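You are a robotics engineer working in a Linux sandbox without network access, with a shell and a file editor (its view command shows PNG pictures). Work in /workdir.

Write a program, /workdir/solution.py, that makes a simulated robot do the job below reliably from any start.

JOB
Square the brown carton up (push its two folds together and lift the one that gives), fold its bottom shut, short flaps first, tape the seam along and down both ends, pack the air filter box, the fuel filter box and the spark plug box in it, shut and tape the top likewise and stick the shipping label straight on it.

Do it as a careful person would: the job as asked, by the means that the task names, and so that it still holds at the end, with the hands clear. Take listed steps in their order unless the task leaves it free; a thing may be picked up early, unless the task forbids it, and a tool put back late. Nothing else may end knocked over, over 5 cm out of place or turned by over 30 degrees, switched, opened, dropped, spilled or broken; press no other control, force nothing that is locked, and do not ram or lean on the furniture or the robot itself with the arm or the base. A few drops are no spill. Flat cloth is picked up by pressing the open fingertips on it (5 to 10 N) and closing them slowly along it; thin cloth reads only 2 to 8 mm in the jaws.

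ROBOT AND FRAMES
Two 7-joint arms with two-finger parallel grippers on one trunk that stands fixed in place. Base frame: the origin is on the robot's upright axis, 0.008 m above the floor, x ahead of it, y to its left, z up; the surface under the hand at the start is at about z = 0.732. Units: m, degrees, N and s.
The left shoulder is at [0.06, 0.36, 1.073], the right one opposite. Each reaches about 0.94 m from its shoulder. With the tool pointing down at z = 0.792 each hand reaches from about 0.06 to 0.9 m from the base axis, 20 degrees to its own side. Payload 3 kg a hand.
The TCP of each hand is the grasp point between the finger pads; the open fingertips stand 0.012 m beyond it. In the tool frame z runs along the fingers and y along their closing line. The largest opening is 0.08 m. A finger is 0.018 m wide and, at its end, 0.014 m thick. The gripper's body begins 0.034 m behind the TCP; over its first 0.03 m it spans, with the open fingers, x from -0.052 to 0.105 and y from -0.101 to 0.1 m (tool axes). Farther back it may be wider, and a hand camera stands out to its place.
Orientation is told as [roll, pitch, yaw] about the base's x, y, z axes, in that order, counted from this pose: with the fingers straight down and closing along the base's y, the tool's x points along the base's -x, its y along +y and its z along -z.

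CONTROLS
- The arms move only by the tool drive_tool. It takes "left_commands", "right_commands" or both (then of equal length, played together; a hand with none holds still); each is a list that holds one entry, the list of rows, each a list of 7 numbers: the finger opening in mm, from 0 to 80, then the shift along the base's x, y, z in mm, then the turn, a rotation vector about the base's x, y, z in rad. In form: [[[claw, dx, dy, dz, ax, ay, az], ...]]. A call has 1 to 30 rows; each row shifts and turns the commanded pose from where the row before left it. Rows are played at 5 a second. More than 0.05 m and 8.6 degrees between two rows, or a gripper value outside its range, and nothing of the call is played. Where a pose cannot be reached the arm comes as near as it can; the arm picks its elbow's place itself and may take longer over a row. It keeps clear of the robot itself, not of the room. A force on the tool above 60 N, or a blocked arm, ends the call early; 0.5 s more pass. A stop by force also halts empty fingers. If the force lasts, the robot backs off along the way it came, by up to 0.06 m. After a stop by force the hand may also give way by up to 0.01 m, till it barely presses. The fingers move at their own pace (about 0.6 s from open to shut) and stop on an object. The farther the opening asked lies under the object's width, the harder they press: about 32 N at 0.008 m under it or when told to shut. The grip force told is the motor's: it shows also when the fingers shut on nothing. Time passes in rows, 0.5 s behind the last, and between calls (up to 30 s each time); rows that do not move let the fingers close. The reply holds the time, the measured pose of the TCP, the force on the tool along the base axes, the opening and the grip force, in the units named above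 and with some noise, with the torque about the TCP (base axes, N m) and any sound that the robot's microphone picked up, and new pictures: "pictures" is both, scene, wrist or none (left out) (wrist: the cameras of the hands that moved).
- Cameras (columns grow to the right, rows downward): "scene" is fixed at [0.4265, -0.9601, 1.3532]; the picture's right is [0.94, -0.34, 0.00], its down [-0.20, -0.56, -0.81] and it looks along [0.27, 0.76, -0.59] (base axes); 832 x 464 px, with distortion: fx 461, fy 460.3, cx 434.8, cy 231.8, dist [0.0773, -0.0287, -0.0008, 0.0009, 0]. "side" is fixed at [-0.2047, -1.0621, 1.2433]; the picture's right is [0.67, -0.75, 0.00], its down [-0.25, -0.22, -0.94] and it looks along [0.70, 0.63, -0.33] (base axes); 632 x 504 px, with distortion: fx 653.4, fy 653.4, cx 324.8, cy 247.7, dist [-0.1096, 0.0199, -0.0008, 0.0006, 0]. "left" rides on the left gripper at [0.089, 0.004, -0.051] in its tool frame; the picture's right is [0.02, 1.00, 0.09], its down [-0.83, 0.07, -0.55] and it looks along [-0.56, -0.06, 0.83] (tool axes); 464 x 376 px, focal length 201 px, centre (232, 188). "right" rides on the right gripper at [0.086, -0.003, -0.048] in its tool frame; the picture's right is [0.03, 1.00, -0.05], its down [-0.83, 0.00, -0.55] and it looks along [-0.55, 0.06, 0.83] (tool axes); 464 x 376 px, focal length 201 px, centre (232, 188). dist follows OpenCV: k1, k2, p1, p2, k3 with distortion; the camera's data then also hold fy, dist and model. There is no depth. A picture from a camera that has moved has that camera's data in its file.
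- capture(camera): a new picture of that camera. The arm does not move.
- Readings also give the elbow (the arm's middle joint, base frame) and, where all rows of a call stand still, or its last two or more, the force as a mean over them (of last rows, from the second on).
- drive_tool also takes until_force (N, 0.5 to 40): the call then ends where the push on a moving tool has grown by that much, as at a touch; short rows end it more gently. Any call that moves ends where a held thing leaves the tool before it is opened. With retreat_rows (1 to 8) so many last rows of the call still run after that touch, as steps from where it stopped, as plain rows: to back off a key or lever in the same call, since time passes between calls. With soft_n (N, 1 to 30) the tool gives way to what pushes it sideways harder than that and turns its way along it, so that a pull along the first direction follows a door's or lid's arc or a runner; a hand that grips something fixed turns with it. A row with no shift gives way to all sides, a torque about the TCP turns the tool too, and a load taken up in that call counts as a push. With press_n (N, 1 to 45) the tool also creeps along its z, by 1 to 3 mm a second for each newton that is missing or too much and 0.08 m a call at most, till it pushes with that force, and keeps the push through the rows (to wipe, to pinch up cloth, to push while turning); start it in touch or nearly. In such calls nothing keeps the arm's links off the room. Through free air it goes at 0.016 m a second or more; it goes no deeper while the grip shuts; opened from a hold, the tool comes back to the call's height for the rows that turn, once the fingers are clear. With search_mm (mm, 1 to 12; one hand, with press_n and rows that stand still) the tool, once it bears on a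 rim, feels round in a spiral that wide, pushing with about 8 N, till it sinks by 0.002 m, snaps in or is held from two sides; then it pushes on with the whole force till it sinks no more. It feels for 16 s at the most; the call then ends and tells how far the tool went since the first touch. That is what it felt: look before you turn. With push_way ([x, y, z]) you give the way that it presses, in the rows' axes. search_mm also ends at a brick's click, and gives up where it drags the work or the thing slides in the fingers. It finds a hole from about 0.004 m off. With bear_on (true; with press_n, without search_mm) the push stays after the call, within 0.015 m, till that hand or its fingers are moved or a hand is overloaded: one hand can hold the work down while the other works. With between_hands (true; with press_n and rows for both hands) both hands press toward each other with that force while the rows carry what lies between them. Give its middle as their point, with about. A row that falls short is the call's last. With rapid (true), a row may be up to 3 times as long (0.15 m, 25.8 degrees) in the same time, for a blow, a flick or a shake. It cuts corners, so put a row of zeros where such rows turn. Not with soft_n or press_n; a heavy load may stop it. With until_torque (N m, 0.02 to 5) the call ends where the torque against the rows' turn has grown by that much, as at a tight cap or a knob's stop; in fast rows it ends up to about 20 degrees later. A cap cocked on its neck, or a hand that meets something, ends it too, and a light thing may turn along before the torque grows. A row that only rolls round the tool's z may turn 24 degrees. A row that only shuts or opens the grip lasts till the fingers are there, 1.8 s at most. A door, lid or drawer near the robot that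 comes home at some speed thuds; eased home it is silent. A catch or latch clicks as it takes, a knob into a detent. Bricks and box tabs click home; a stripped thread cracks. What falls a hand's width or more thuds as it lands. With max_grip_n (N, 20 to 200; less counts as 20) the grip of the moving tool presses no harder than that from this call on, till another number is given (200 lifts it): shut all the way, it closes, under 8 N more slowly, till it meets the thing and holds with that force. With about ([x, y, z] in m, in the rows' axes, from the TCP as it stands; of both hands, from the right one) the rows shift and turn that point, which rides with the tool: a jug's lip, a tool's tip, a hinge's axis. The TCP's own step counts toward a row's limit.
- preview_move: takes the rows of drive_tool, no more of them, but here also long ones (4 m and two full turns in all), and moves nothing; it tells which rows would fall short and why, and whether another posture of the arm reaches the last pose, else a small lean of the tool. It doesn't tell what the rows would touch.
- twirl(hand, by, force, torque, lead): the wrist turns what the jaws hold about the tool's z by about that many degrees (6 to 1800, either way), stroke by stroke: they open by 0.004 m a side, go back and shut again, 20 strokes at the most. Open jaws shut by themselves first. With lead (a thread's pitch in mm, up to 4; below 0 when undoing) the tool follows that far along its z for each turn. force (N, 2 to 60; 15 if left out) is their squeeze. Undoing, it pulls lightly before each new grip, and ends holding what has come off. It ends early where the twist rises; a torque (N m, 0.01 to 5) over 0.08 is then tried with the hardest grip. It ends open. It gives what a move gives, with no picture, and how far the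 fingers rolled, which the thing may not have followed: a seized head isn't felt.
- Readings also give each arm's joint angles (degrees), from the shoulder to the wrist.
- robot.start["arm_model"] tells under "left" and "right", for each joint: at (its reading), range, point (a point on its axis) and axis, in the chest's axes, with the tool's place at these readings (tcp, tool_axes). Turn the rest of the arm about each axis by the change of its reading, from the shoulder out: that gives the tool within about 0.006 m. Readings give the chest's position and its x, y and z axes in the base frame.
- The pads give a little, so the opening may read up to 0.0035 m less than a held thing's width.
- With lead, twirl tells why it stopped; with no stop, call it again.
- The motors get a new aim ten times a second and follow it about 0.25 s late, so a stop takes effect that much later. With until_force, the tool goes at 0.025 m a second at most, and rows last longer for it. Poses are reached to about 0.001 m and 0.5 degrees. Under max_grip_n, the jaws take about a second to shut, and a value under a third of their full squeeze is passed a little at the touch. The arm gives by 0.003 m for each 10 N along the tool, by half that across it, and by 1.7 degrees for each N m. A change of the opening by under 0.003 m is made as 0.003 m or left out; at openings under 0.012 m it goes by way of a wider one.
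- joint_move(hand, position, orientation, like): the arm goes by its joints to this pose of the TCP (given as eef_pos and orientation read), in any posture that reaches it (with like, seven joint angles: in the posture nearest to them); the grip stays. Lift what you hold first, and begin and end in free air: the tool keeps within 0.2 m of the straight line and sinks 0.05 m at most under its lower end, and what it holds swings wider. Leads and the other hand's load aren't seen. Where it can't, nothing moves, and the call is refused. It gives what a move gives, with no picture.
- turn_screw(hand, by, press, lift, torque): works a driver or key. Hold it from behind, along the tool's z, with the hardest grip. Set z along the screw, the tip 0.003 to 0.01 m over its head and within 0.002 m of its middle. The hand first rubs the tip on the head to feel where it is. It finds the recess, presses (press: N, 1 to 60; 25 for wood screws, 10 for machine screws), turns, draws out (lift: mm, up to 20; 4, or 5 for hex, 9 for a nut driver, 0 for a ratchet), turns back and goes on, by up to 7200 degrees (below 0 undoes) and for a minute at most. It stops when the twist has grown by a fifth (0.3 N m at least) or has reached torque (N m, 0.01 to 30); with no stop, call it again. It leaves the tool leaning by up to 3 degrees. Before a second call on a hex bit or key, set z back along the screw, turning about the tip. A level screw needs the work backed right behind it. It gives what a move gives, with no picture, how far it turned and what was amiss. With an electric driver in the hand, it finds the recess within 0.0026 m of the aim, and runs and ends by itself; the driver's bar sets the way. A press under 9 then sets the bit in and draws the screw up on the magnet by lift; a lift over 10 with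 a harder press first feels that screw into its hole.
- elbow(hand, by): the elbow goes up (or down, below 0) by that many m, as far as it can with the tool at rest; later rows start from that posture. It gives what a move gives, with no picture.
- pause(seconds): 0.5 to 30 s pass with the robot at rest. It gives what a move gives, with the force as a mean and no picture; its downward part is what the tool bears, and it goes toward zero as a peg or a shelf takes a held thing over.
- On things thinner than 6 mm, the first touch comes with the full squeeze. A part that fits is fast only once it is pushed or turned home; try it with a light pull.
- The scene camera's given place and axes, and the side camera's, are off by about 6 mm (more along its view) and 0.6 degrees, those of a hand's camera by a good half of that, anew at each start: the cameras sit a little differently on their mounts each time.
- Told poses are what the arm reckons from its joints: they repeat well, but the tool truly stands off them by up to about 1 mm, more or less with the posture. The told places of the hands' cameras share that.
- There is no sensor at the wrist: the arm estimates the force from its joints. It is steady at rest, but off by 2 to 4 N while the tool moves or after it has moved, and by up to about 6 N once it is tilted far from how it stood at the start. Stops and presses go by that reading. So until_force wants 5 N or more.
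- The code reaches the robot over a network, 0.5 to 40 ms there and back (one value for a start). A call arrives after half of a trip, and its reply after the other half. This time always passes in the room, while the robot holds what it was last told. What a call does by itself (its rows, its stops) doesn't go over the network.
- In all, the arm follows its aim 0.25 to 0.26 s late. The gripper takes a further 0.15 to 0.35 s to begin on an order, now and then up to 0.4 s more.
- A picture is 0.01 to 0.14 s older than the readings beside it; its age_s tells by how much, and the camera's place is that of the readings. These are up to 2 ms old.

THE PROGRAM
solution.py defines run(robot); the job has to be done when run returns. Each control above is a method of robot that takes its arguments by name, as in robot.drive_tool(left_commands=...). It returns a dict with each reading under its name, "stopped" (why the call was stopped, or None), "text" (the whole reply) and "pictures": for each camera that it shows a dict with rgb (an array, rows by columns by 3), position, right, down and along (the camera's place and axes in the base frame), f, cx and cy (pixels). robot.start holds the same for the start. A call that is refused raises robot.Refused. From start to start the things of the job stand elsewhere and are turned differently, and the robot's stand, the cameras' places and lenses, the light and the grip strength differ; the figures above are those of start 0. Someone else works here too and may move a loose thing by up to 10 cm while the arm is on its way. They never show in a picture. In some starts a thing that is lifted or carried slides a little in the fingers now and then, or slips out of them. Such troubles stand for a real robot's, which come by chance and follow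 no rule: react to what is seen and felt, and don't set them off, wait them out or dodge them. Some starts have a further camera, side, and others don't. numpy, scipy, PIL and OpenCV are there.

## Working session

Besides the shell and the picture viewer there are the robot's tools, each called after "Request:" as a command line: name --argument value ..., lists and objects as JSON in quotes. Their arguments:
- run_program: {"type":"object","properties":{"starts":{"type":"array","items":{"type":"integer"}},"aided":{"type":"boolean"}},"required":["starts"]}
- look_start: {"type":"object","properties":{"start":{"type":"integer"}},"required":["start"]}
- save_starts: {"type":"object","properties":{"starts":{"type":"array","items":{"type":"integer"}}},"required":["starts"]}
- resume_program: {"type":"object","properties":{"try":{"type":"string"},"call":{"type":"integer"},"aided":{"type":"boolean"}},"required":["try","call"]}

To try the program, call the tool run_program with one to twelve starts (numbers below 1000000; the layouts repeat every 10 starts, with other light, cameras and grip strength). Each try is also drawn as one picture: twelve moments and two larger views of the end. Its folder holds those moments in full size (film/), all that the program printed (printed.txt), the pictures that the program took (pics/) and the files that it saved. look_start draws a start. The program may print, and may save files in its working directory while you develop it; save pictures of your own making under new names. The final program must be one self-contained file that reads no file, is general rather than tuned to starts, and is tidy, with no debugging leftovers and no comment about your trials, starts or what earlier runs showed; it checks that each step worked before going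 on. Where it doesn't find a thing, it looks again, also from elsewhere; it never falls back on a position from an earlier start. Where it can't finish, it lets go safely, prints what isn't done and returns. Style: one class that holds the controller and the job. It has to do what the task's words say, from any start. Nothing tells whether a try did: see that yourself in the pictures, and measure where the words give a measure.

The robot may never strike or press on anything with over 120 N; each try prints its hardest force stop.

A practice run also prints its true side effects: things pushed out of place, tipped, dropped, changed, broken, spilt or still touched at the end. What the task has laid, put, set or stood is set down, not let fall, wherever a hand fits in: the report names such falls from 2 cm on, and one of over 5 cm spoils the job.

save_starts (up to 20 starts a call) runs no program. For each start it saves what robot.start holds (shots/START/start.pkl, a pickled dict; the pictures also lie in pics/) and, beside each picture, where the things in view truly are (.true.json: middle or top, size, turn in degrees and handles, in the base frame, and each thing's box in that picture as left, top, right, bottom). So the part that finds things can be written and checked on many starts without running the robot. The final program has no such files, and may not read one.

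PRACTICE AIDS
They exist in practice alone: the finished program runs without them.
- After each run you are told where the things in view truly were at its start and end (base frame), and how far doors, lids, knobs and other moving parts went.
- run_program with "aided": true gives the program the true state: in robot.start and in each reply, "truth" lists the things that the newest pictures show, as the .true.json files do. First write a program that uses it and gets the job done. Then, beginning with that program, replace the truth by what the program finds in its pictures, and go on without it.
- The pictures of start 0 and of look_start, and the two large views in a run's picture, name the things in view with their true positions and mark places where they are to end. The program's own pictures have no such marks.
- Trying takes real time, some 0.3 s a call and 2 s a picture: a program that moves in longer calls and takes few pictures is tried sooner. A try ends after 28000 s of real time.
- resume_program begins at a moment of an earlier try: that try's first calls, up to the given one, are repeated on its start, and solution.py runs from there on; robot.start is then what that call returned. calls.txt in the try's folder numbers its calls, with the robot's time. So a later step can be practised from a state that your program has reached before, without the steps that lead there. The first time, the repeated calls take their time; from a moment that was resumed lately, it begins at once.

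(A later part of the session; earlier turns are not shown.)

```bash
cd /workdir && cat src/h_job.py
```

```text
    # ------------------------------------------------------------ the job

    def survey(self):
        views = self.balance_colours(self.overview())
        self.find_all(views)
        spot = next(self.free_places(np.array([0.6, -0.1, self.table]), 0.045))
        hand = 'left' if spot[1] > 0 else 'right'
        probes = [(hand, (TIP * Z, turn(Z, yaw) @ TOOL_DOWN, 15), 0) for yaw in range(-90, 90, 30)]
        probe = probes[self.grip_costs(probes, (spot, np.eye(3)), self.obstacles()).argmin()][1]
        self.travel(hand, [shifted(probe, spot + 0.03 * Z)])
        self.table = self.touch(hand, -0.06 * Z)[2] - TIP
        self.nudge(hand, 0.06 * Z)
        self.find('carton', views)
        self.calibrate_cameras()
        self.find_all(self.overview())

    def make_room(self):
        self.choose_places()
        for name in sorted(('gun', *GOODS), key=lambda name: self.handiness(name, self.frames[name])):
            if self.awkwardness(name, self.frames[name]) > 0.8:
                self.attempt(self.park, name)

    def slide_carton(self):
        """Draws the flat carton to where both arms reach its folds."""
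        work = squaring_work()
        presses = [(hand, pressing(x * X + 3 * CARD * Z, 90, lean, 80), abs(x - WIDTH / 2) * 5 + lean / 100)
                   for hand in HANDS for x in (0.035, WIDTH / 2, 0.115) for lean in (0, 20)]
        for _ in range(5):
            now, goal = self.frames['carton'], self.squaring_place
            if apart(now, goal) < 0.03 and self.burden(now, *work)[0] < self.burden(goal, *work)[0] + 0.4:
                return
            if not self.drag('carton', goal, presses, 8):
                self.make_room()

    def square_up(self):
        self.find('carton')
        angle = self.forms['carton'][0]
        paths = placed(self.frames['carton'], raising_paths(min(angle, 89)))
        outward = {hand: -SIDE[hand] * self.frames['carton'][1] @ X for hand in HANDS}
        self.travel_both({hand: [shifted(path[0], 0.008 * outward[hand] + 0.06 * Z)] + path for hand, path in paths.items()})
        self.move({hand: [shifted(path[0], 0.008 * outward[hand] + 0.008 * Z)] for hand, path in paths.items()})
        for hand in HANDS if angle < 6 else ['left']:
            lowest = min((self.aimed[hand][1] @ [x, 0, TIP])[2] for x in (-TIP_HALF, TIP_HALF))
            error = self.touch(hand, -0.025 * Z)[2] + lowest - self.table
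            paths[hand] = [shifted(point, error * Z) for point in paths[hand]]
            self.nudge(hand, 0.005 * Z)
        self.move({hand: path[:3] for hand, path in paths.items()}, step=0.003, hold=1)
        self.move({hand: path[2:] for hand, path in paths.items()}, step=0.014, hold=1)
        self.move({'left': [shifted(paths['left'][-1], out * outward['left'] + up * Z) for out, up in ((0.015, 0.015), (0.06, 0.16), (0.2, 0.24))]})
        beyond = [at_lifted_fold(a, 0, 0.006 * sin(a)) for a in (*range(95, 131, 5), 133)]
        self.move(placed(self.frames['carton'], {'right': beyond}), step=0.02)
        self.call('pause', seconds=30)
        self.move(placed(self.frames['carton'], {'right': [at_lifted_fold(a, 0, 0.004) for a in (*range(130, 94, -5), 92)]}), step=0.02, hold=1)
        self.nudge('right', 0.06 * Z, step=0.01)
        self.note('carton', self.frames['carton'], [88])
        self.find('carton')
        if abs(self.forms['carton'][0] - 90) > 7:
            raise RuntimeError('the carton has not stayed square')

    def tip_over(self, axis, half, begin, first_roll, height, goal, end):
        """Clamps the carton between the hands at a point, gives it a quarter turn, and sets that point down in a goal frame."""
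        frame = self.frames['carton']
        start = placed(frame, clamping_paths(axis, half, [(begin, first_roll, gap) for gap in (0.03, 0.012, -0.008)]))
        turning = joined(*[placed(blend(frame, goal, share), clamping_paths(axis, half, [
            ((begin + (end - begin) * share) * LEVEL + height * Z, first_roll - 90 * share, -0.008)])) for share in np.linspace(0, 1, 21)])
        finish = placed(goal, clamping_paths(axis, half, [(end + 0.0005 * Z, first_roll - 90, gap) for gap in (-0.008, 0.012, 0.03)]))
        self.travel_both(joined(start, turning, finish))
        free = {hand: self.force(hand) for hand in HANDS}
        self.move(start, step=0.006, hold=2)
        if sum((free[hand] - self.force(hand)) @ frame[1] @ axis * SIDE[hand] for hand in HANDS) < 10:
            raise RuntimeError('the hands do not feel the carton between them')
        self.move(turning, step=0.014)
        self.move(finish, step=0.007)

    def stand_on_flaps(self):
        """Stands the tube up with its bottom flaps on top."""
        if not self.middle:
            angle = self.forms['carton'][0]
            goal = within(self.work_place, (0 * X, turn(Z, -QUARTER_TURN)))
            self.tip_over(X, ON_END, WIDTH / 2 * cos(angle) * X + ON_SIDE * Z, 20, 0.17, goal, ON_FLAPS * Z)
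            self.middle = ON_FLAPS
            self.note('carton', goal, [angle, 0, 0, 0, 0])
        self.find('carton')

    def turn_lengthwise(self):
        """Takes the tube by its long flaps, turns it to its place and trues its corners."""
        for _ in range(4):
            frame, skew = self.frames['carton'], WIDTH / 2 * cos(self.forms['carton'][0])
            if apart(frame, self.work_place) < 0.012 and abs(skew) < 0.0016:
                return
            turning = joined(*[placed(blend(frame, self.work_place, share), {
                hand: [shifted(path[0], -SIDE[hand] * skew * share * X)] for hand, path in pinching_paths(0.003, 0).items()})
                for share in np.linspace(0, 1, 20)])
            self.travel_both(joined(placed(frame, pinching_paths(0.04, 40)), turning))
            if self.move(placed(frame, pinching_paths(0, 40)), until_force=8):
                raise RuntimeError('a finger came down on a flap')
            self.move(placed(frame, pinching_paths(0, 0)), hold=2, max_grip_n=20)
            if min(map(self.gap, HANDS)) < 0.001:
                raise RuntimeError('the fingers missed a flap')
            self.move(turning, hold=2)
            for rise, opening in ((-0.003, 0), (-0.003, 40), (0.04, 40)):
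                self.move({hand: [opened(shifted(path[-1], rise * Z), opening)] for hand, path in turning.items()}, hold=1)
            self.note('carton', self.work_place, [90, *self.forms['carton'][1:]])
            self.find('carton')

    def work_flaps(self, make_paths, *legs, dwell=0):
        """Takes both hands to the first stage of some work on two flaps and through its legs, resting before the last."""
        paths = [placed(self.frames['carton'], make_paths(self.middle, stages)) for stages in legs]
        self.travel_both(joined(*paths))
        for leg in paths[:-1]:
            if self.move(leg, until_force=24):
                raise RuntimeError('a flap does not give')
        self.call('pause', seconds=dwell)
        self.move(paths[-1], step=0.012, slack=0.03)

    def spread_long_flaps(self):
        """Bends the long flaps outward, so that the hands get in between them."""
        angle, *flaps = self.forms['carton']
        if max(flaps[::2]) > -35:
            inside = -0.014 - FLAP * sin(max(*flaps[::2], 0))
            self.work_flaps(long_flap_paths, [(inside, 0.095, 20), (inside, 0.05, 20)] + [pulling_out(a) for a in range(0, 91, 10)],
                            [pulling_out(a) for a in range(80, 29, -10)] + [(0.03, 0.13, 20)], dwell=20)
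            self.note('carton', self.frames['carton'], [angle, -50, flaps[1], -50, flaps[3]])
            self.find('carton')
            if max(self.forms['carton'][1::2]) > -35:
                raise RuntimeError('a long flap has not stayed out')

    def fold_short_flaps(self):
        """Bends the short flaps far enough in for them to spring back to level."""
        self.spread_long_flaps()
        angle, *flaps = self.forms['carton']
        first = min(*flaps[1::2], 60)
        fold = [(a, np.interp(a, (0, 90), (0.05, 0.03)), 0) for a in np.linspace(first, 155, 17)]
        self.work_flaps(short_flap_paths, [(first, 0.1, 0.01), (first, 0.05, 0.01)] + fold,
                        [(a, 0.03, 0) for a in range(145, 69, -10)] + [(20, 0.1, 0)], dwell=30)
        self.note('carton', self.frames['carton'], [angle, flaps[0], 90, flaps[2], 90])
        self.find('carton')
        if min(self.forms['carton'][2::2]) < 78:
            raise RuntimeError('a short flap has not stayed down')

    def fold_long_flaps(self):
        angle, *flaps = self.forms['carton']
        fold = [pushing_in(a) for a in np.linspace(min(flaps[::2]) - 12, 98, 16)]
        self.work_flaps(long_flap_paths, [(fold[0][0] + 0.03, 0.09, 45), (fold[0][0] + 0.02, *fold[0][1:])] + fold,
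                        [pushing_in(a) for a in range(90, 29, -10)] + [(0.05, 0.12, 30)], dwell=25)
        self.note('carton', self.frames['carton'], [angle, 50, 90, 50, 90])
        self.find('carton')
        if min(self.forms['carton'][1::2]) < 38:
            raise RuntimeError('a long flap has not stayed in')

    def view_carton(self, hand, eye, target, body=None):
        """A view whose places are told from the middle of the lid."""
        origin, axes = shifted(self.frames['carton'], (self.middle + LID) * Z)
        return self.view_from(hand, origin + axes @ eye, origin + axes @ target, None if body is None else axes @ body)

    def gun_path(self, *stages):
        grip = opened(self.held['right'][1], 0)
        return placed(self.frames['carton'], {'right': [within(gun_at(self.middle, *stage), grip) for stage in stages]})

    def lid_path(self, *stages):
        return placed(self.frames['carton'], {'left': [on_lid(self.middle, *stage) for stage in stages]})

    def fetch_gun(self):
        self.park('gun')
        self.gun_rest = self.frames['gun']
        self.take('gun', lambda hand, grip, reluctance: np.inf if reluctance else 0)
        self.travel('right', self.gun_path((0.15, 0.075, 96), (0.15, -0.05, 96), (-0.05, 0, 40), (-0.122, -0.045, 40))['right'])
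        self.find('carton', [self.view_carton('left', eye, -0.06 * Z) for eye in ((-0.12, 0.2, 0.16), (-0.24, 0.02, 0.15))])
        self.check_grip('right', [self.view_carton('left', (-0.1, 0.01, 0.2), (0.15, 0, 0.11), Z)])
        if apart(self.held['right'][1], gun_grip()) > 0.015:
            raise RuntimeError('the gun has slid in the fingers')

    def press_roller(self, stage, axis, give):
        """Presses the roller on, along x (axis 0) or down (1), till the arm gives and the tape is heard. Returns where it bears."""
        stage, lid = list(stage), shifted(self.frames['carton'], (self.middle + LID) * Z)
        for left in reversed(range(7)):
            stage[axis] += give
            self.move(self.gun_path(stage), step=0.004, hold=1)
            gun = within(inverse(lid), within(self.pose('right'), inverse(self.held['right'][1])))
            reached = (gun[0] + gun[1] @ GUN_ROLLER)[2 * axis]
            if (stage[axis] - reached) / give > 0.55 and ('rip' in self.heard or not left):
                return reached
            stage[axis] = reached
        raise RuntimeError('the roller has not met the carton')

    def lay_tape(self):
        """Draws tape up the far end, along the seam and down the near end, while the left hand holds the flaps down."""
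        self.travel('left', self.lid_path((-0.08, 0, 0.05))['left'])
        self.move(self.lid_path((-0.08, 0, -0.0127)), step=0.008, hold=1)
        self.move(self.gun_path((0.152, 0.04, 96), (0.147, -TAPE_END, 96)))
        self.heard = ''
        far = self.press_roller((ON_END + ROLLER_RADIUS, -TAPE_END, 96), 0, -0.009)
        self.move(self.gun_path(*[(far + x, rise, 96) for x, rise in (
            (-0.01, -TAPE_END), (-0.01, -0.003), (-0.007, 0.006), (-0.01, 0.013), (-0.019, 0.014))]), step=0.005)
        if 'rip' not in self.heard:
            raise RuntimeError('the tape has not taken hold')
        top = self.press_roller((far - 0.024, ROLLER_RADIUS, 96), 1, -0.004)
        self.move(self.gun_path((far - 0.026, top - 0.004, 96), (0.017, top - 0.004, 96)), step=0.005)
        self.move(self.lid_path((-0.08, 0, 0.04), (-0.08, 0.2, 0.05)), step=0.015)
        self.move(self.gun_path(*np.linspace((0.017, top - 0.004, 96), (-0.053, top - 0.007, 40), 25)))
        self.travel('left', self.lid_path((0.04, 0.17, 0.055, 26))['left'])
        self.move(self.lid_path((0.04, 0.05, 0.025, 26)))
        self.move(self.lid_path((0.04, 0.05, -0.011, 26)), step=0.005, hold=1)
        near = far - 2 * (ON_END + ROLLER_RADIUS)
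        self.move(self.gun_path(*[(near + x, top + rise, 40) for x, rise in (
            (0.01, -0.007), (0, -0.004), (-0.009, -0.008), (-0.009, -0.018))]), step=0.004)
        self.heard = ''
        near = self.press_roller((near, -0.011, 40), 0, 0.008)
        self.move(self.gun_path((near + 0.008, -0.012, 40), (near + 0.008, -TAPE_END, 40)), step=0.004)
        for slope in range(48, 73, 6):
            if not self.heard.endswith('snap'):
                self.move(self.gun_path((near, -TAPE_END - 0.002, slope)), swing=2, hold=2)
        self.move(self.gun_path((near - 0.038, -0.045, 60)), step=0.005)
        self.move(self.lid_path((0.04, 0.05, 0.04, 26), (0, 0.25, 0.06, 26)), step=0.02)
        self.note('carton', self.frames['carton'], [self.forms['carton'][0], 90, 90, 90, 90])

    def lay_gun_down(self, frame):
        if self.held:
            self.put('right', frame)
        else:
            self.find('gun')
        for _ in range(3):
            if self.stances['gun'] or apart(self.frames['gun'], frame) > 0.015:
                self.relocate('gun', frame)

    def tape_shows(self):
        """Whether the long flaps lie shut and a strip stands out from the card along the seam and down both ends."""
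        views = [self.view_carton(hand, (-0.2 * SIDE[hand], 0, 0.11), -0.08 * SIDE[hand] * X) for hand in HANDS]
        self.find('carton', views)
        origin, axes = shifted(self.frames['carton'], (self.middle + LID) * Z)
        for line in [np.linspace(-0.1 * X, 0.1 * X, 21)] + [np.linspace((x, 0, -0.012), (x, 0, -0.04), 8) for x in (-ON_END, ON_END)]:
            points, shows = origin + (line[:, None] + np.outer((-0.04, -0.01, 0.01, 0.04), Y)) @ axes.T, False
            for view in views if line[0, 2] == 0 else [views[int(line[0, 0] > 0)]]:
                tone = sample(view['tones'], project(view, points))
                shows |= np.linalg.norm(tone[:, [1, 2]] - tone[:, [0, 3]], axis=-1).min(1) > 0.1
            if shows.mean() < 0.7:
                return False
        return min(self.forms['carton'][1::2]) > 80

    def tape_seam(self):
        self.attempt(self.fetch_gun)
        self.lay_tape()
        self.attempt(self.lay_gun_down, self.gun_rest)
        if not self.tape_shows():
            raise RuntimeError('the tape does not lie as it should')

    def turn_over(self):
        self.find('carton')
        angle = self.forms['carton'][0]
        for stance, (begin, roll, height, end), middle, form in (
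                (ON_FLAPS, (ON_FLAPS * Z, 45, 0.185, ON_END * Z), ON_END, [angle, 90, 90, 90, 90]),
                (ON_END, (ON_END * Z - 0.035 * X, 62, 0.16, (LID + 0.035) * Z), LID, [180 - angle, 0, 0, 0, 0])):
            if self.middle == stance:
                self.tip_over(-Y, ON_SIDE, begin, roll, height, self.work_place, end)
                self.middle = middle
                self.note('carton', self.work_place, form)
                self.find('carton')

    def in_carton_frame(self, name):
        return (corners(self.boxes[name][0]) - self.frames['carton'][0]) @ self.frames['carton'][1]

    def packing_path(self, name, hand, grip):
        under = self.boxes['air filter box'][0][2][2] * 2 if name == 'fuel filter box' else 0.005
        beside = self.in_carton_frame('spark plug box')[:, 0].max() + self.boxes[name][0][2][1] + 0.003
        facing = 0 * X, turn(Z, 180 * (grip[1][0, 0] < 0))
        return [within(within(self.frames['carton'], pose), within(facing, opened(grip, self.squeezes[name])))
                for pose in packing_poses(name, hand, 2 * CARD + under, beside)]

    def stowed(self, name):
        """Whether a box lies in the carton, under its rim, clear of the short flaps' swing and of the next box's place."""
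        x, _, z = self.in_carton_frame(name).T
        depth = LID + SHORT_CREASE - z
        return (self.in_carton(self.frames[name][0]) and depth.min() > 0 and np.hypot(END_WALL - np.abs(x), depth).min() > FLAP - 0.012
                and (name != 'spark plug box' or x.max() < -0.019))

    def pack(self, name):
        def bias(hand, grip, reluctance):
            return np.inf if reluctance else easiest(hand, self.packing_path(name, hand, grip))[1].max()

        self.park(name)
        hand = self.take(name, bias)
        self.travel(hand, self.packing_path(name, hand, self.held[hand][1]))
        views = [self.picture(hand)]
        self.check_grip(hand, views)
        self.find('carton', views)
        grip = self.held[hand][1]
        path = self.packing_path(name, hand, grip)
        self.move({hand: path[:1]})
        if self.move({hand: path}, step=0.01, swing=3, until_force=9) and apart(self.aimed[hand], path[-1]) > 0.012:
            raise RuntimeError(f'the {name} met something on its way in')
        self.let_go(hand, 2000 * self.boxes[name][0][2][1] + 11)
        self.note(name, self.resting(name, place_of(within(self.aimed[hand], inverse(grip)))))
        self.move({hand: [opened(shifted(point, 0.025 * Z), self.aimed[hand][2]) for point in path[:0:-1]]}, step=0.01, swing=4)
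        self.move({hand: [opened(path[0], 80)]})
        self.find(name, [self.picture(hand)])
        if not self.stowed(name):
            raise RuntimeError(f'the {name} does not lie well in the carton')

    def label_place(self):
        return within(self.frames['carton'], LABEL_PLACE)

    def clear_feeder(self):
        """Draws the shut carton aside if it stands where a hand has to go under the label."""
        def gap(place):
            return clearance(filled(within(self.frames['feeder'], PEELING_ROOM)),
                             [within(level_frame(*place, self.table), block((LENGTH, WIDTH, 2 * LID)))])

        self.find('feeder')
        for _ in range(4):
            now = place_of(self.frames['carton'])
            if gap(now) < 0.015:
                goal = self.best_place_for(labelling_work(), [now + y * Y for y in np.arange(-0.2, 0.21, 0.04)],
                                           lambda place: np.linalg.norm((place - now) / (0.5, 0.5, 30)) + (max(0.04 - gap(place), 0) / 0.015) ** 2)
                self.drag('carton', goal, [(hand, on_lid(LID, 0, 0, 0), 0) for hand in HANDS], 10)

    def peel_label(self):
        """Takes the label off its feeder by its free end."""
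        def cost(choice):
            hand, way = choice
            return max(self.grip_costs([(hand, point, 0) for point in path], frame, self.obstacles(name)).max() for name, frame, path in (
                ('feeder', self.frames['feeder'], peeling_path(way)), ('carton', self.label_place(), laying_path(way))))

        for _ in range(4):
            hand, way = min(itertools.product(HANDS, (1, -1)), key=cost)
            top = self.frames['feeder'][0] + FEEDER[2] * Z
            self.find('feeder', [self.view_from(hand, top + 0.2 * Z - 0.08 * X, top)])
            planned = self.frames['feeder']
            self.travel(hand, [within(planned, point) for point in peeling_path(way)])
            self.find('feeder', [self.picture(hand)])
            if apart(planned, self.frames['feeder']) < 0.008:
                break
        path = [within(self.frames['feeder'], point) for point in peeling_path(way)]
        if self.move({hand: path[:3]}, until_force=10):
            raise RuntimeError('the fingers met the feeder')
        self.grip(hand, 0, 20)
        self.move({hand: path[3:]}, step=0.006)
        if self.fit('feeder', [self.picture(hand)], place_of(self.frames['feeder']))[0] > 0.7:
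            raise RuntimeError('the label is still on its feeder')
        self.held[hand] = 'label', label_grip(0.01 - LABEL[0] / 2, 0, 32, 0, way)

    def stick_label(self):
        """Lays the label on the lid, where the other hand pins it while the fingers are peeled off its glue."""
        if not self.held:
            raise RuntimeError('the label has left the fingers')
        (hand, (_, grip)), = self.held.items()
        other, laying = OTHER[hand], laying_path(np.sign(grip[1][1, 0]))
        self.travel(hand, [within(self.label_place(), point) for point in laying])
        self.find('carton', [self.view_carton(other, (0, -0.22 * SIDE[hand], 0.2), 0 * X)])
        place = self.label_place()
        pins = [within(place, pinning(other, rise)) for rise in (0.04, -0.005)]
        self.move({hand: [within(place, point) for point in laying]}, step=0.005)
        self.travel(other, [shifted(pins[0], 0.1 * SIDE[other] * Y), *pins])
        self.move({other: pins[:1]})
        self.move({other: pins[1:]}, step=0.004, hold=1)
        self.let_go(hand, 16)
        self.nudge(hand, place[1] @ [-0.06, 0, 0], step=0.003)
        self.nudge(hand, place[1] @ [-0.08, 0, 0.05], step=0.01)
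        self.move({other: pins[:1]}, step=0.005)
        self.note('label', place)

    def press_label(self):
        hand = 'left' if self.frames['label'][0][1] > 0 else 'right'
        self.retire(OTHER[hand])
        presses = [within(self.frames['label'], (x * X + (TIP + rise) * Z, TOOL_DOWN, 36)) for x in (0.04, 0, -0.04) for rise in (0.04, -0.007, 0.02)]
        self.travel(hand, presses)
        for i in range(0, len(presses), 3):
            self.move({hand: presses[i:i + 2]}, step=0.006, hold=3)
            self.move({hand: presses[i + 2:i + 3]}, step=0.006)
        views = [self.view_carton(hand, (0, 0.03 * SIDE[hand], 0.24), 0 * X)]
        self.find('carton', views)
        if not self.locate('label', views) or not self.in_carton(self.frames['label'][0]):
            raise RuntimeError('the label does not show on the lid')
        if abs(wrap(place_of(self.frames['label'])[2] - place_of(self.frames['carton'])[2])) > 8:
            self.flaws.append('sticking the label on straight')

    def tidy_up(self):
        self.lay_gun_down(self.homes['gun'])
        for hand in HANDS:
            self.retire(hand)

    def steps(self):
        return [('finding the things', self.survey),
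                ('making room', self.make_room),
                ('drawing the carton near', self.slide_carton),
                ('checking the cameras', self.calibrate_cameras),
                ('squaring the carton up', self.square_up),
                ('standing it bottom up', self.stand_on_flaps),
                ('turning it lengthwise', self.turn_lengthwise),
                ('folding the short bottom flaps', self.fold_short_flaps),
                ('folding the long bottom flaps', self.fold_long_flaps),
                ('taping the bottom', self.tape_seam),
                ('turning the carton over', self.turn_over),
                ('opening its top', self.spread_long_flaps),
                *[('packing the ' + name, self.pack, name) for name in GOODS],
                ('folding the short top flaps', self.fold_short_flaps),
                ('folding the long top flaps', self.fold_long_flaps),
                ('taping the top', self.tape_seam),
                ('making way to the label', self.clear_feeder),
                ('peeling the label off', self.peel_label),
                ('sticking it on', self.stick_label),
                ('pressing it down', self.press_label),
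                ('putting the tape gun back', self.tidy_up)]

    def run(self):
        steps = self.steps()
        for i, (_, *step) in enumerate(steps):
            try:
                self.attempt(*step)
            except RuntimeError:
                self.flaws += [name for name, *_ in steps[i:]]
                break
        print('Not done: ' + ', '.join(self.flaws) if self.flaws else 'The carton is packed, taped and labelled.')


def run(robot):
    CartonPacker(robot).run()
```

```bash
cd /workdir && cat dev/harness.py; cat sm.sh; cat gp.py; cat dev/ed.py; cat rp.py
```

```text
# ================= development harness
import pickle, os, time, builtins, traceback
np.set_printoptions(precision=4, suppress=True, linewidth=170)
_LOG = open('log.txt', 'w')
def print(*a, **k): builtins.print(*a, **k, file=_LOG, flush=True)
TRUE_NAMES = {'gun': 'red tape gun', 'label': 'shipping label', 'feeder': 'shipping label', 'board': 'leaflet'}
def true_carton(T):
    t = {k[13:]: v for k, v in T.items() if k.startswith('brown')}
    th = [t[k]['now'] if k != 'back wall' else 180 - t[k]['now'] for k in ('left wall', 'right wall', 'back wall') if k in t]
    th = th[0] if th else 90.
    s, h, e = 0.075 * cos(th), 0.075 * sin(th), 0.0017
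    mid = dict(front=np.array([-s, 0, -h - e]), back=np.array([s, 0, h + e]), right=np.array([0.11 + e, 0, 0]), left=np.array([-0.11 - e, 0, 0]))
    A, B = [], []
    for k, v in t.items():
        w = k.split()
        if k == '': A.append(mid['front']); B.append(v['centre'])
        elif w[-1] == 'wall': A += [mid[w[0]], mid[w[0]] - 0.05 * Y]; B += [v['centre'], np.array(v['centre']) + 0.05 * np.array(v['axis'])]
        elif w[-1] == 'flap': A.append(mid[w[0]] + Y * (1 if w[1] == 'top' else -1) * (0.0505 if w[0] in ('front', 'back') else 0.047)); B.append(v['pivot'])
    if len(A) < 4: return None
    A, B = np.array(A), np.array(B)
    R = Rotation.align_vectors(B - B.mean(0), A - A.mean(0))[0].as_matrix(); C = B.mean(0) - R @ A.mean(0)
    return C, R, th, {k: v for k, v in t.items() if 'flap' in k}, C + R @ mid['front']
class Dev(CartonPacker):
    n = 0; truth = {}; verbose = False; stale = True
    def call(self, control, **a):
        self.n += 1
        try: r = super().call(control, **a)
        except RuntimeError as e: self.n -= 1; print(f'   [{self.n}] {str(e)[:170]}'); raise
        if control == 'capture':
            self.truth = {**({} if self.stale else self.truth), **{t['name']: t for t in r.get('truth') or ()}}; self.stale = False
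            return r
        ex = [l[:150] for l in r['text'].split('\n') if not l.startswith(('t:', 'left_', 'right_', 'chest', 'stops so far', 'stopped', 'heard: rip', 'right joints allow', 'left joints allow'))]
        f = max(np.linalg.norm(self.force(h)) for h in HANDS)
        if ex or f > 35 or r['stopped'] and 'until_force' not in a: print(f'   [{self.n}] {control} F{f:.0f}', (r['stopped'] or '')[:110], ex)
        if self.verbose: self.tell()
        return r
    def tell(self, tag=''):
        F = self.frames['carton']
        print(f'   [{self.n}]', tag, *[f"{h[0].upper()} {(within(inverse(F), self.pose(h))[0] * 1000).round(1)} F{(self.force(h) @ F[1]).round(1)} g{self.gap(h) * 1000:.0f}" for h in HANDS])
    def picture(self, hand):
        v = super().picture(hand); v['n'] = self.n
        pickle.dump({k: x for k, x in v.items() if k not in ('smooth', 'tones', 'free')}, open(f'v{self.n}.pkl', 'wb'))
        return v
    def peek(self, tag='', cam='scene'):
        self.stale = True; p = self.call('capture', camera=cam)['pictures'][cam]; pickle.dump(p, open(f'p{self.n}.pkl', 'wb'))
        print(f'   [{self.n}] peek', tag, self.versus('carton')); self.stale = True
    def versus(self, name):
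        if name not in self.frames: return ''
        F = self.frames[name]
        if name == 'carton':
            t = true_carton(self.truth)
            if not t: return ''
            C, R, th, flaps, front = t; out = f'true th {th:.1f} at {((C if self.middle else front) - F[0]) @ F[1] * 1000 // 0.1 / 10} yaw {wrap(heading(R[:, 0]) - place_of(F)[2], 0, 180):.1f}'
            if self.middle:
                up = [v for v in flaps.values() if v['pivot'][2] > C[2]]
                out += f' tilt {np.degrees(np.arccos(min(abs(R[2, 1]), 1))):.1f} flaps ' + str([next((round(v['now']) for v in up if (np.array(v['pivot']) - C) @ F[1] @ d > 0.05), None) for d in (-Y, X, Y, -X)])
            return out
        t = self.truth.get(TRUE_NAMES.get(name, name))
        if not t: return ''
        p = np.array(t['handles'][0] if name == 'gun' else t['centre'])
        return f"true at {(p - F[0]) @ F[1] * 1000 // 0.1 / 10} yaw {wrap(t['yaw'] + 90 * (name in ('label', 'feeder', 'board')) - place_of(F)[2], 0, 180):.1f}" + (f" scale {max(t['size']) / GOODS[name][0]:.3f} tilt {t.get('tilt')}" if name in GOODS else '')
    def locate(self, name, views, *a, **k):
        FITS.clear(); ok = super().locate(name, views, *a, **k); self.stale = True
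        print(f"  [{self.n}] {name[:6]} v{[v['n'] for v in views]} {FITS}", *((np.round(place_of(self.frames[name]), 3), np.round(self.forms[name], 2 if name in GOODS else 1), self.versus(name)) if ok else ['NOT FOUND']))
        return ok
    def run(self, first=0, last=99):
        for i, (name, *step) in list(enumerate(self.steps()))[first:last + 1]:
            pickle.dump({k: v for k, v in self.__dict__.items() if k != 'robot'}, open(f'step{i}.pkl', 'wb'))
            print(f"STEP {i} {name} (call {self.n}, t {self.reading['t']:.0f}, cpu {time.process_time():.0f})")
            try: self.attempt(*step, **({'tries': TRIES} if TRIES else {}))
            except Exception: print(*traceback.format_exc().splitlines()[-1 if 'RuntimeError' in traceback.format_exc()[-300:] else -9:], sep='\n'); return
        pickle.dump({k: v for k, v in self.__dict__.items() if k != 'robot'}, open(f'step{i + 1}.pkl', 'wb'))
        print(f"END (call {self.n}, t {self.reading['t']:.0f}, cpu {time.process_time():.0f})")
FITS = []; _fit = fit_outline
def fit_outline(*a, **k):
    r = _fit(*a, **k); FITS.append(round(float(r[1]), 2)); return r
class Tape:
    """Records the replies; with AT, first plays those of the earlier run up to that call."""
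    def __init__(self, robot):
        self.robot, self.start, self.Refused, self.out, self.old = robot, robot.start, robot.Refused, open('replies.pkl', 'wb'), []
    def load(self, n):
        f = open(f'/workdir/runs/{RESUME}/replies.pkl', 'rb')
        while True:
            try: e = pickle.load(f)
            except EOFError: break
            if n < e[0] <= AT: self.old.append(e)
    def __getattr__(self, control):
        def call(**a):
            if self.old:
                _, c, r = self.old.pop(0); assert c == control, (self.job.n, c, control)
            else:
                try: r = getattr(self.robot, control)(**a)
                except self.Refused as e: r = str(e)
            pickle.dump((self.job.n, control, r), self.out); self.out.flush()
            if isinstance(r, str): raise self.Refused(r)
            return r
        return call
def run(robot):
    robot = Tape(robot)
    if RESUME:
        j = Dev.__new__(Dev); j.__dict__.update(pickle.load(open(f'/workdir/runs/{RESUME}/step{FIRST}.pkl', 'rb'))); j.robot = robot; j.verbose = False; j.patch()
    else: j = Dev(robot)
    robot.job = j
    if AT: robot.load(j.n)
    j.run(FIRST, LAST)
_cg = Dev.check_grip
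def check_grip(self, hand, views):
    FITS.clear(); a = self.held[hand][1]
    try: _cg(self, hand, views)
    finally: b = self.held[hand][1]; print(f"  [{self.n}] grip v{[v['n'] for v in views]} {FITS}", ((b[0] - a[0]) * 1000).round(1), np.degrees(rotvec(b[1] @ a[1].T))[1].round(1))
Dev.check_grip = check_grip
def goods(self):
    self.stale = True; self.call('capture', camera='scene'); self.call('capture', camera='left'); self.call('capture', camera='right'); F = self.frames['carton']
    print('   goods', self.versus('carton'), *[f"\n     {n[:3]} {((np.array(t['centre']) - F[0]) @ F[1] * 1000).round()} yaw {wrap(t['yaw'] - place_of(F)[2], 0, 90):.0f} tilt {t.get('tilt')}" for n in GOODS for t in [self.truth.get(n)] if t])
Dev.goods = goods
def patch(self):
    self.__dict__.setdefault('stances', dict.fromkeys(self.forms, 0)); self.__dict__.setdefault('flaws', [])
    if 'feeder' not in self.forms:
        for d in (self.frames, self.boxes): d['feeder'] = d.pop('label')
        self.forms['feeder'] = []; self.stances['feeder'] = 0
Dev.patch = patch
def confirm_carton(self):
    V = [self.picture(hand) for hand in HANDS]; share, _, values = self.fit('carton', V, place_of(self.frames['carton']))
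    print(f"  [{self.n}] confirm {share:.2f} {apart(self.resting('carton', values[:3]), self.frames['carton']) * 1000:.0f}")
Dev.confirm_carton = confirm_carton
def let_go(self, hand, opening):
    n = self.held[hand][0]
    if n in GOODS: print(f"  [{self.n}] release {n[:3]} {GOODS[n][1] * self.forms[n][0] * 1000:.1f} gap {self.gap(hand) * 1000:.1f} F {self.reading[hand + '_grasp_force']:.0f}")
    CartonPacker.let_go(self, hand, opening)
Dev.let_go = let_go
def patch(self): pass
Dev.patch = patch
def drag(self, name, goal, *a):
    print(f"  [{self.n}] drag {name[:3]} to", np.round(place_of(goal), 3)); return CartonPacker.drag(self, name, goal, *a)
Dev.drag = drag
#!/bin/sh
# short summary of runs: troubles only
cd /workdir; N=${1:-$(ls runs | tail -1 | cut -c1-3)}
for R in runs/${N}*; do echo "== $R $(tail -n 2 $R/printed.txt | cut -c1-200)"; awk '/^STEP/{s=$2; next} /^  \[[0-9]+\] / && !/NOT FOUND/ {next} /heard: snap.\]/{next} /joint_move was refused/{next} {gsub(/  +/," "); gsub(/out of reach, approached as far as the arm can/,"OOR"); print s":"substr($0,1,170)}' $R/log.txt | head -${2:-14}; done
#!/usr/bin/env python3
# gp.py NNN : box grips: true width, ask, gap/force
import sys,glob,pickle,numpy as np
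T=pickle.load(open('/workdir/dev/truth.pkl','rb'))
for d in sorted(glob.glob(f'/workdir/runs/{sys.argv[1]}*')):
    s=int(d.split('start')[1]); st=max(glob.glob(d+'/step*.pkl'),key=lambda f:int(f.split('step')[-1][:-4])); sq=pickle.load(open(st,'rb'))['squeezes']
    W={n:sorted(T[s%10][n]['size'])[1]*1000 for n in ('spark plug box','fuel filter box','air filter box')}
    out={n:[] for n in W}; f=open(d+'/replies.pkl','rb'); last=None; full={}
    while True:
        try: n,c,r=pickle.load(f)
        except EOFError: break
        if isinstance(r,str) or c!='drive_tool': continue
        for h in('left','right'):
            g=r[h+'_finger_gap']*1000; full[h]=max(full.get(h,0),r[h+'_grasp_force'])
            if last and last[h+'_finger_gap']*1000>g+12 and np.abs(np.subtract(r[h+'_eef_pos'],last[h+'_eef_pos'])).max()<0.004:
                for k,w in W.items():
                    if w-(4.5 if 'spark' in k else 7)<g<w+2 and abs(g-22)>1: out[k].append(f"[{n}]{h[0]}{w-g:.1f}/{r[h+'_grasp_force']:.0f}"+'!'*bool(r['stopped'])+'CRACK'*('crack' in r['text']))
        last=r
    print(d[-11:],{h[0]:round(v) for h,v in full.items()},*[f"{k[:3]} {W[k]:.0f} ask-{W[k]-sq.get(k,np.nan):.1f} "+' '.join(v[:4]) for k,v in out.items()],sep=' | ')
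import glob
def sub(a,b,n=1):
    fs=[f for f in sorted(glob.glob('/workdir/src/*.py')) if a in open(f).read()]
    assert len(fs)==1,(fs,a); s=open(fs[0]).read(); assert n==0 or s.count(a)==1,(s.count(a),a); open(fs[0],'w').write(s.replace(a,b))
def redef(name,text):
    """replace a function or method by new text ('' deletes it)"""
    import re
    for f in sorted(glob.glob('/workdir/src/*.py')):
        L=open(f).read().split('\n')
        for i,l in enumerate(L):
            m=re.match(r'( *)def '+name+r'\(',l)
            if m and len(m[1])<=4:
                k=i+1
                while k<len(L) and (not L[k].strip() or len(L[k])-len(L[k].lstrip())>len(m[1])): k+=1
                if text:
                    while not L[k-1].strip(): k-=1
                open(f,'w').write('\n'.join(L[:i]+(text.strip('\n').split('\n') if text else [])+L[k:])); return
    raise KeyError(name)
#!/usr/bin/env python3
# rp.py RUN a b : replies of calls a..b
import sys,glob,pickle,numpy as np
np.set_printoptions(precision=3,suppress=True,linewidth=200)
f=open(glob.glob(f'/workdir/runs/{sys.argv[1]}*')[0]+'/replies.pkl','rb'); a,b=map(int,sys.argv[2:4]); last={}
while True:
    try: n,c,r=pickle.load(f)
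    except EOFError: break
    if isinstance(r,str) or 'left_eef_pos' not in r: continue
    if a<=n<=b and c!='capture':
        print(n,c[:5],*[f"{h[0].upper()}{np.array(r[h+'_eef_pos'])}{np.round(r[h+'_orientation']).astype(int)} F{np.round(r[h+'_ft_force']).astype(int)} g{r[h+'_finger_gap']*1000:.1f}/{r[h+'_grasp_force']:.0f}"+(f" q{np.round(r[h+'_joint angles']).astype(int)}" if len(sys.argv)>4 else '') for h in('left','right') if n==a or np.abs(np.r_[r[h+'_eef_pos'],r[h+'_finger_gap']]-np.r_[last[h+'_eef_pos'],last[h+'_finger_gap']]).max()>0.0008],(r['stopped'] or '')[:50],*[l for l in r['text'].splitlines() if 'heard' in l])
    last=r
```

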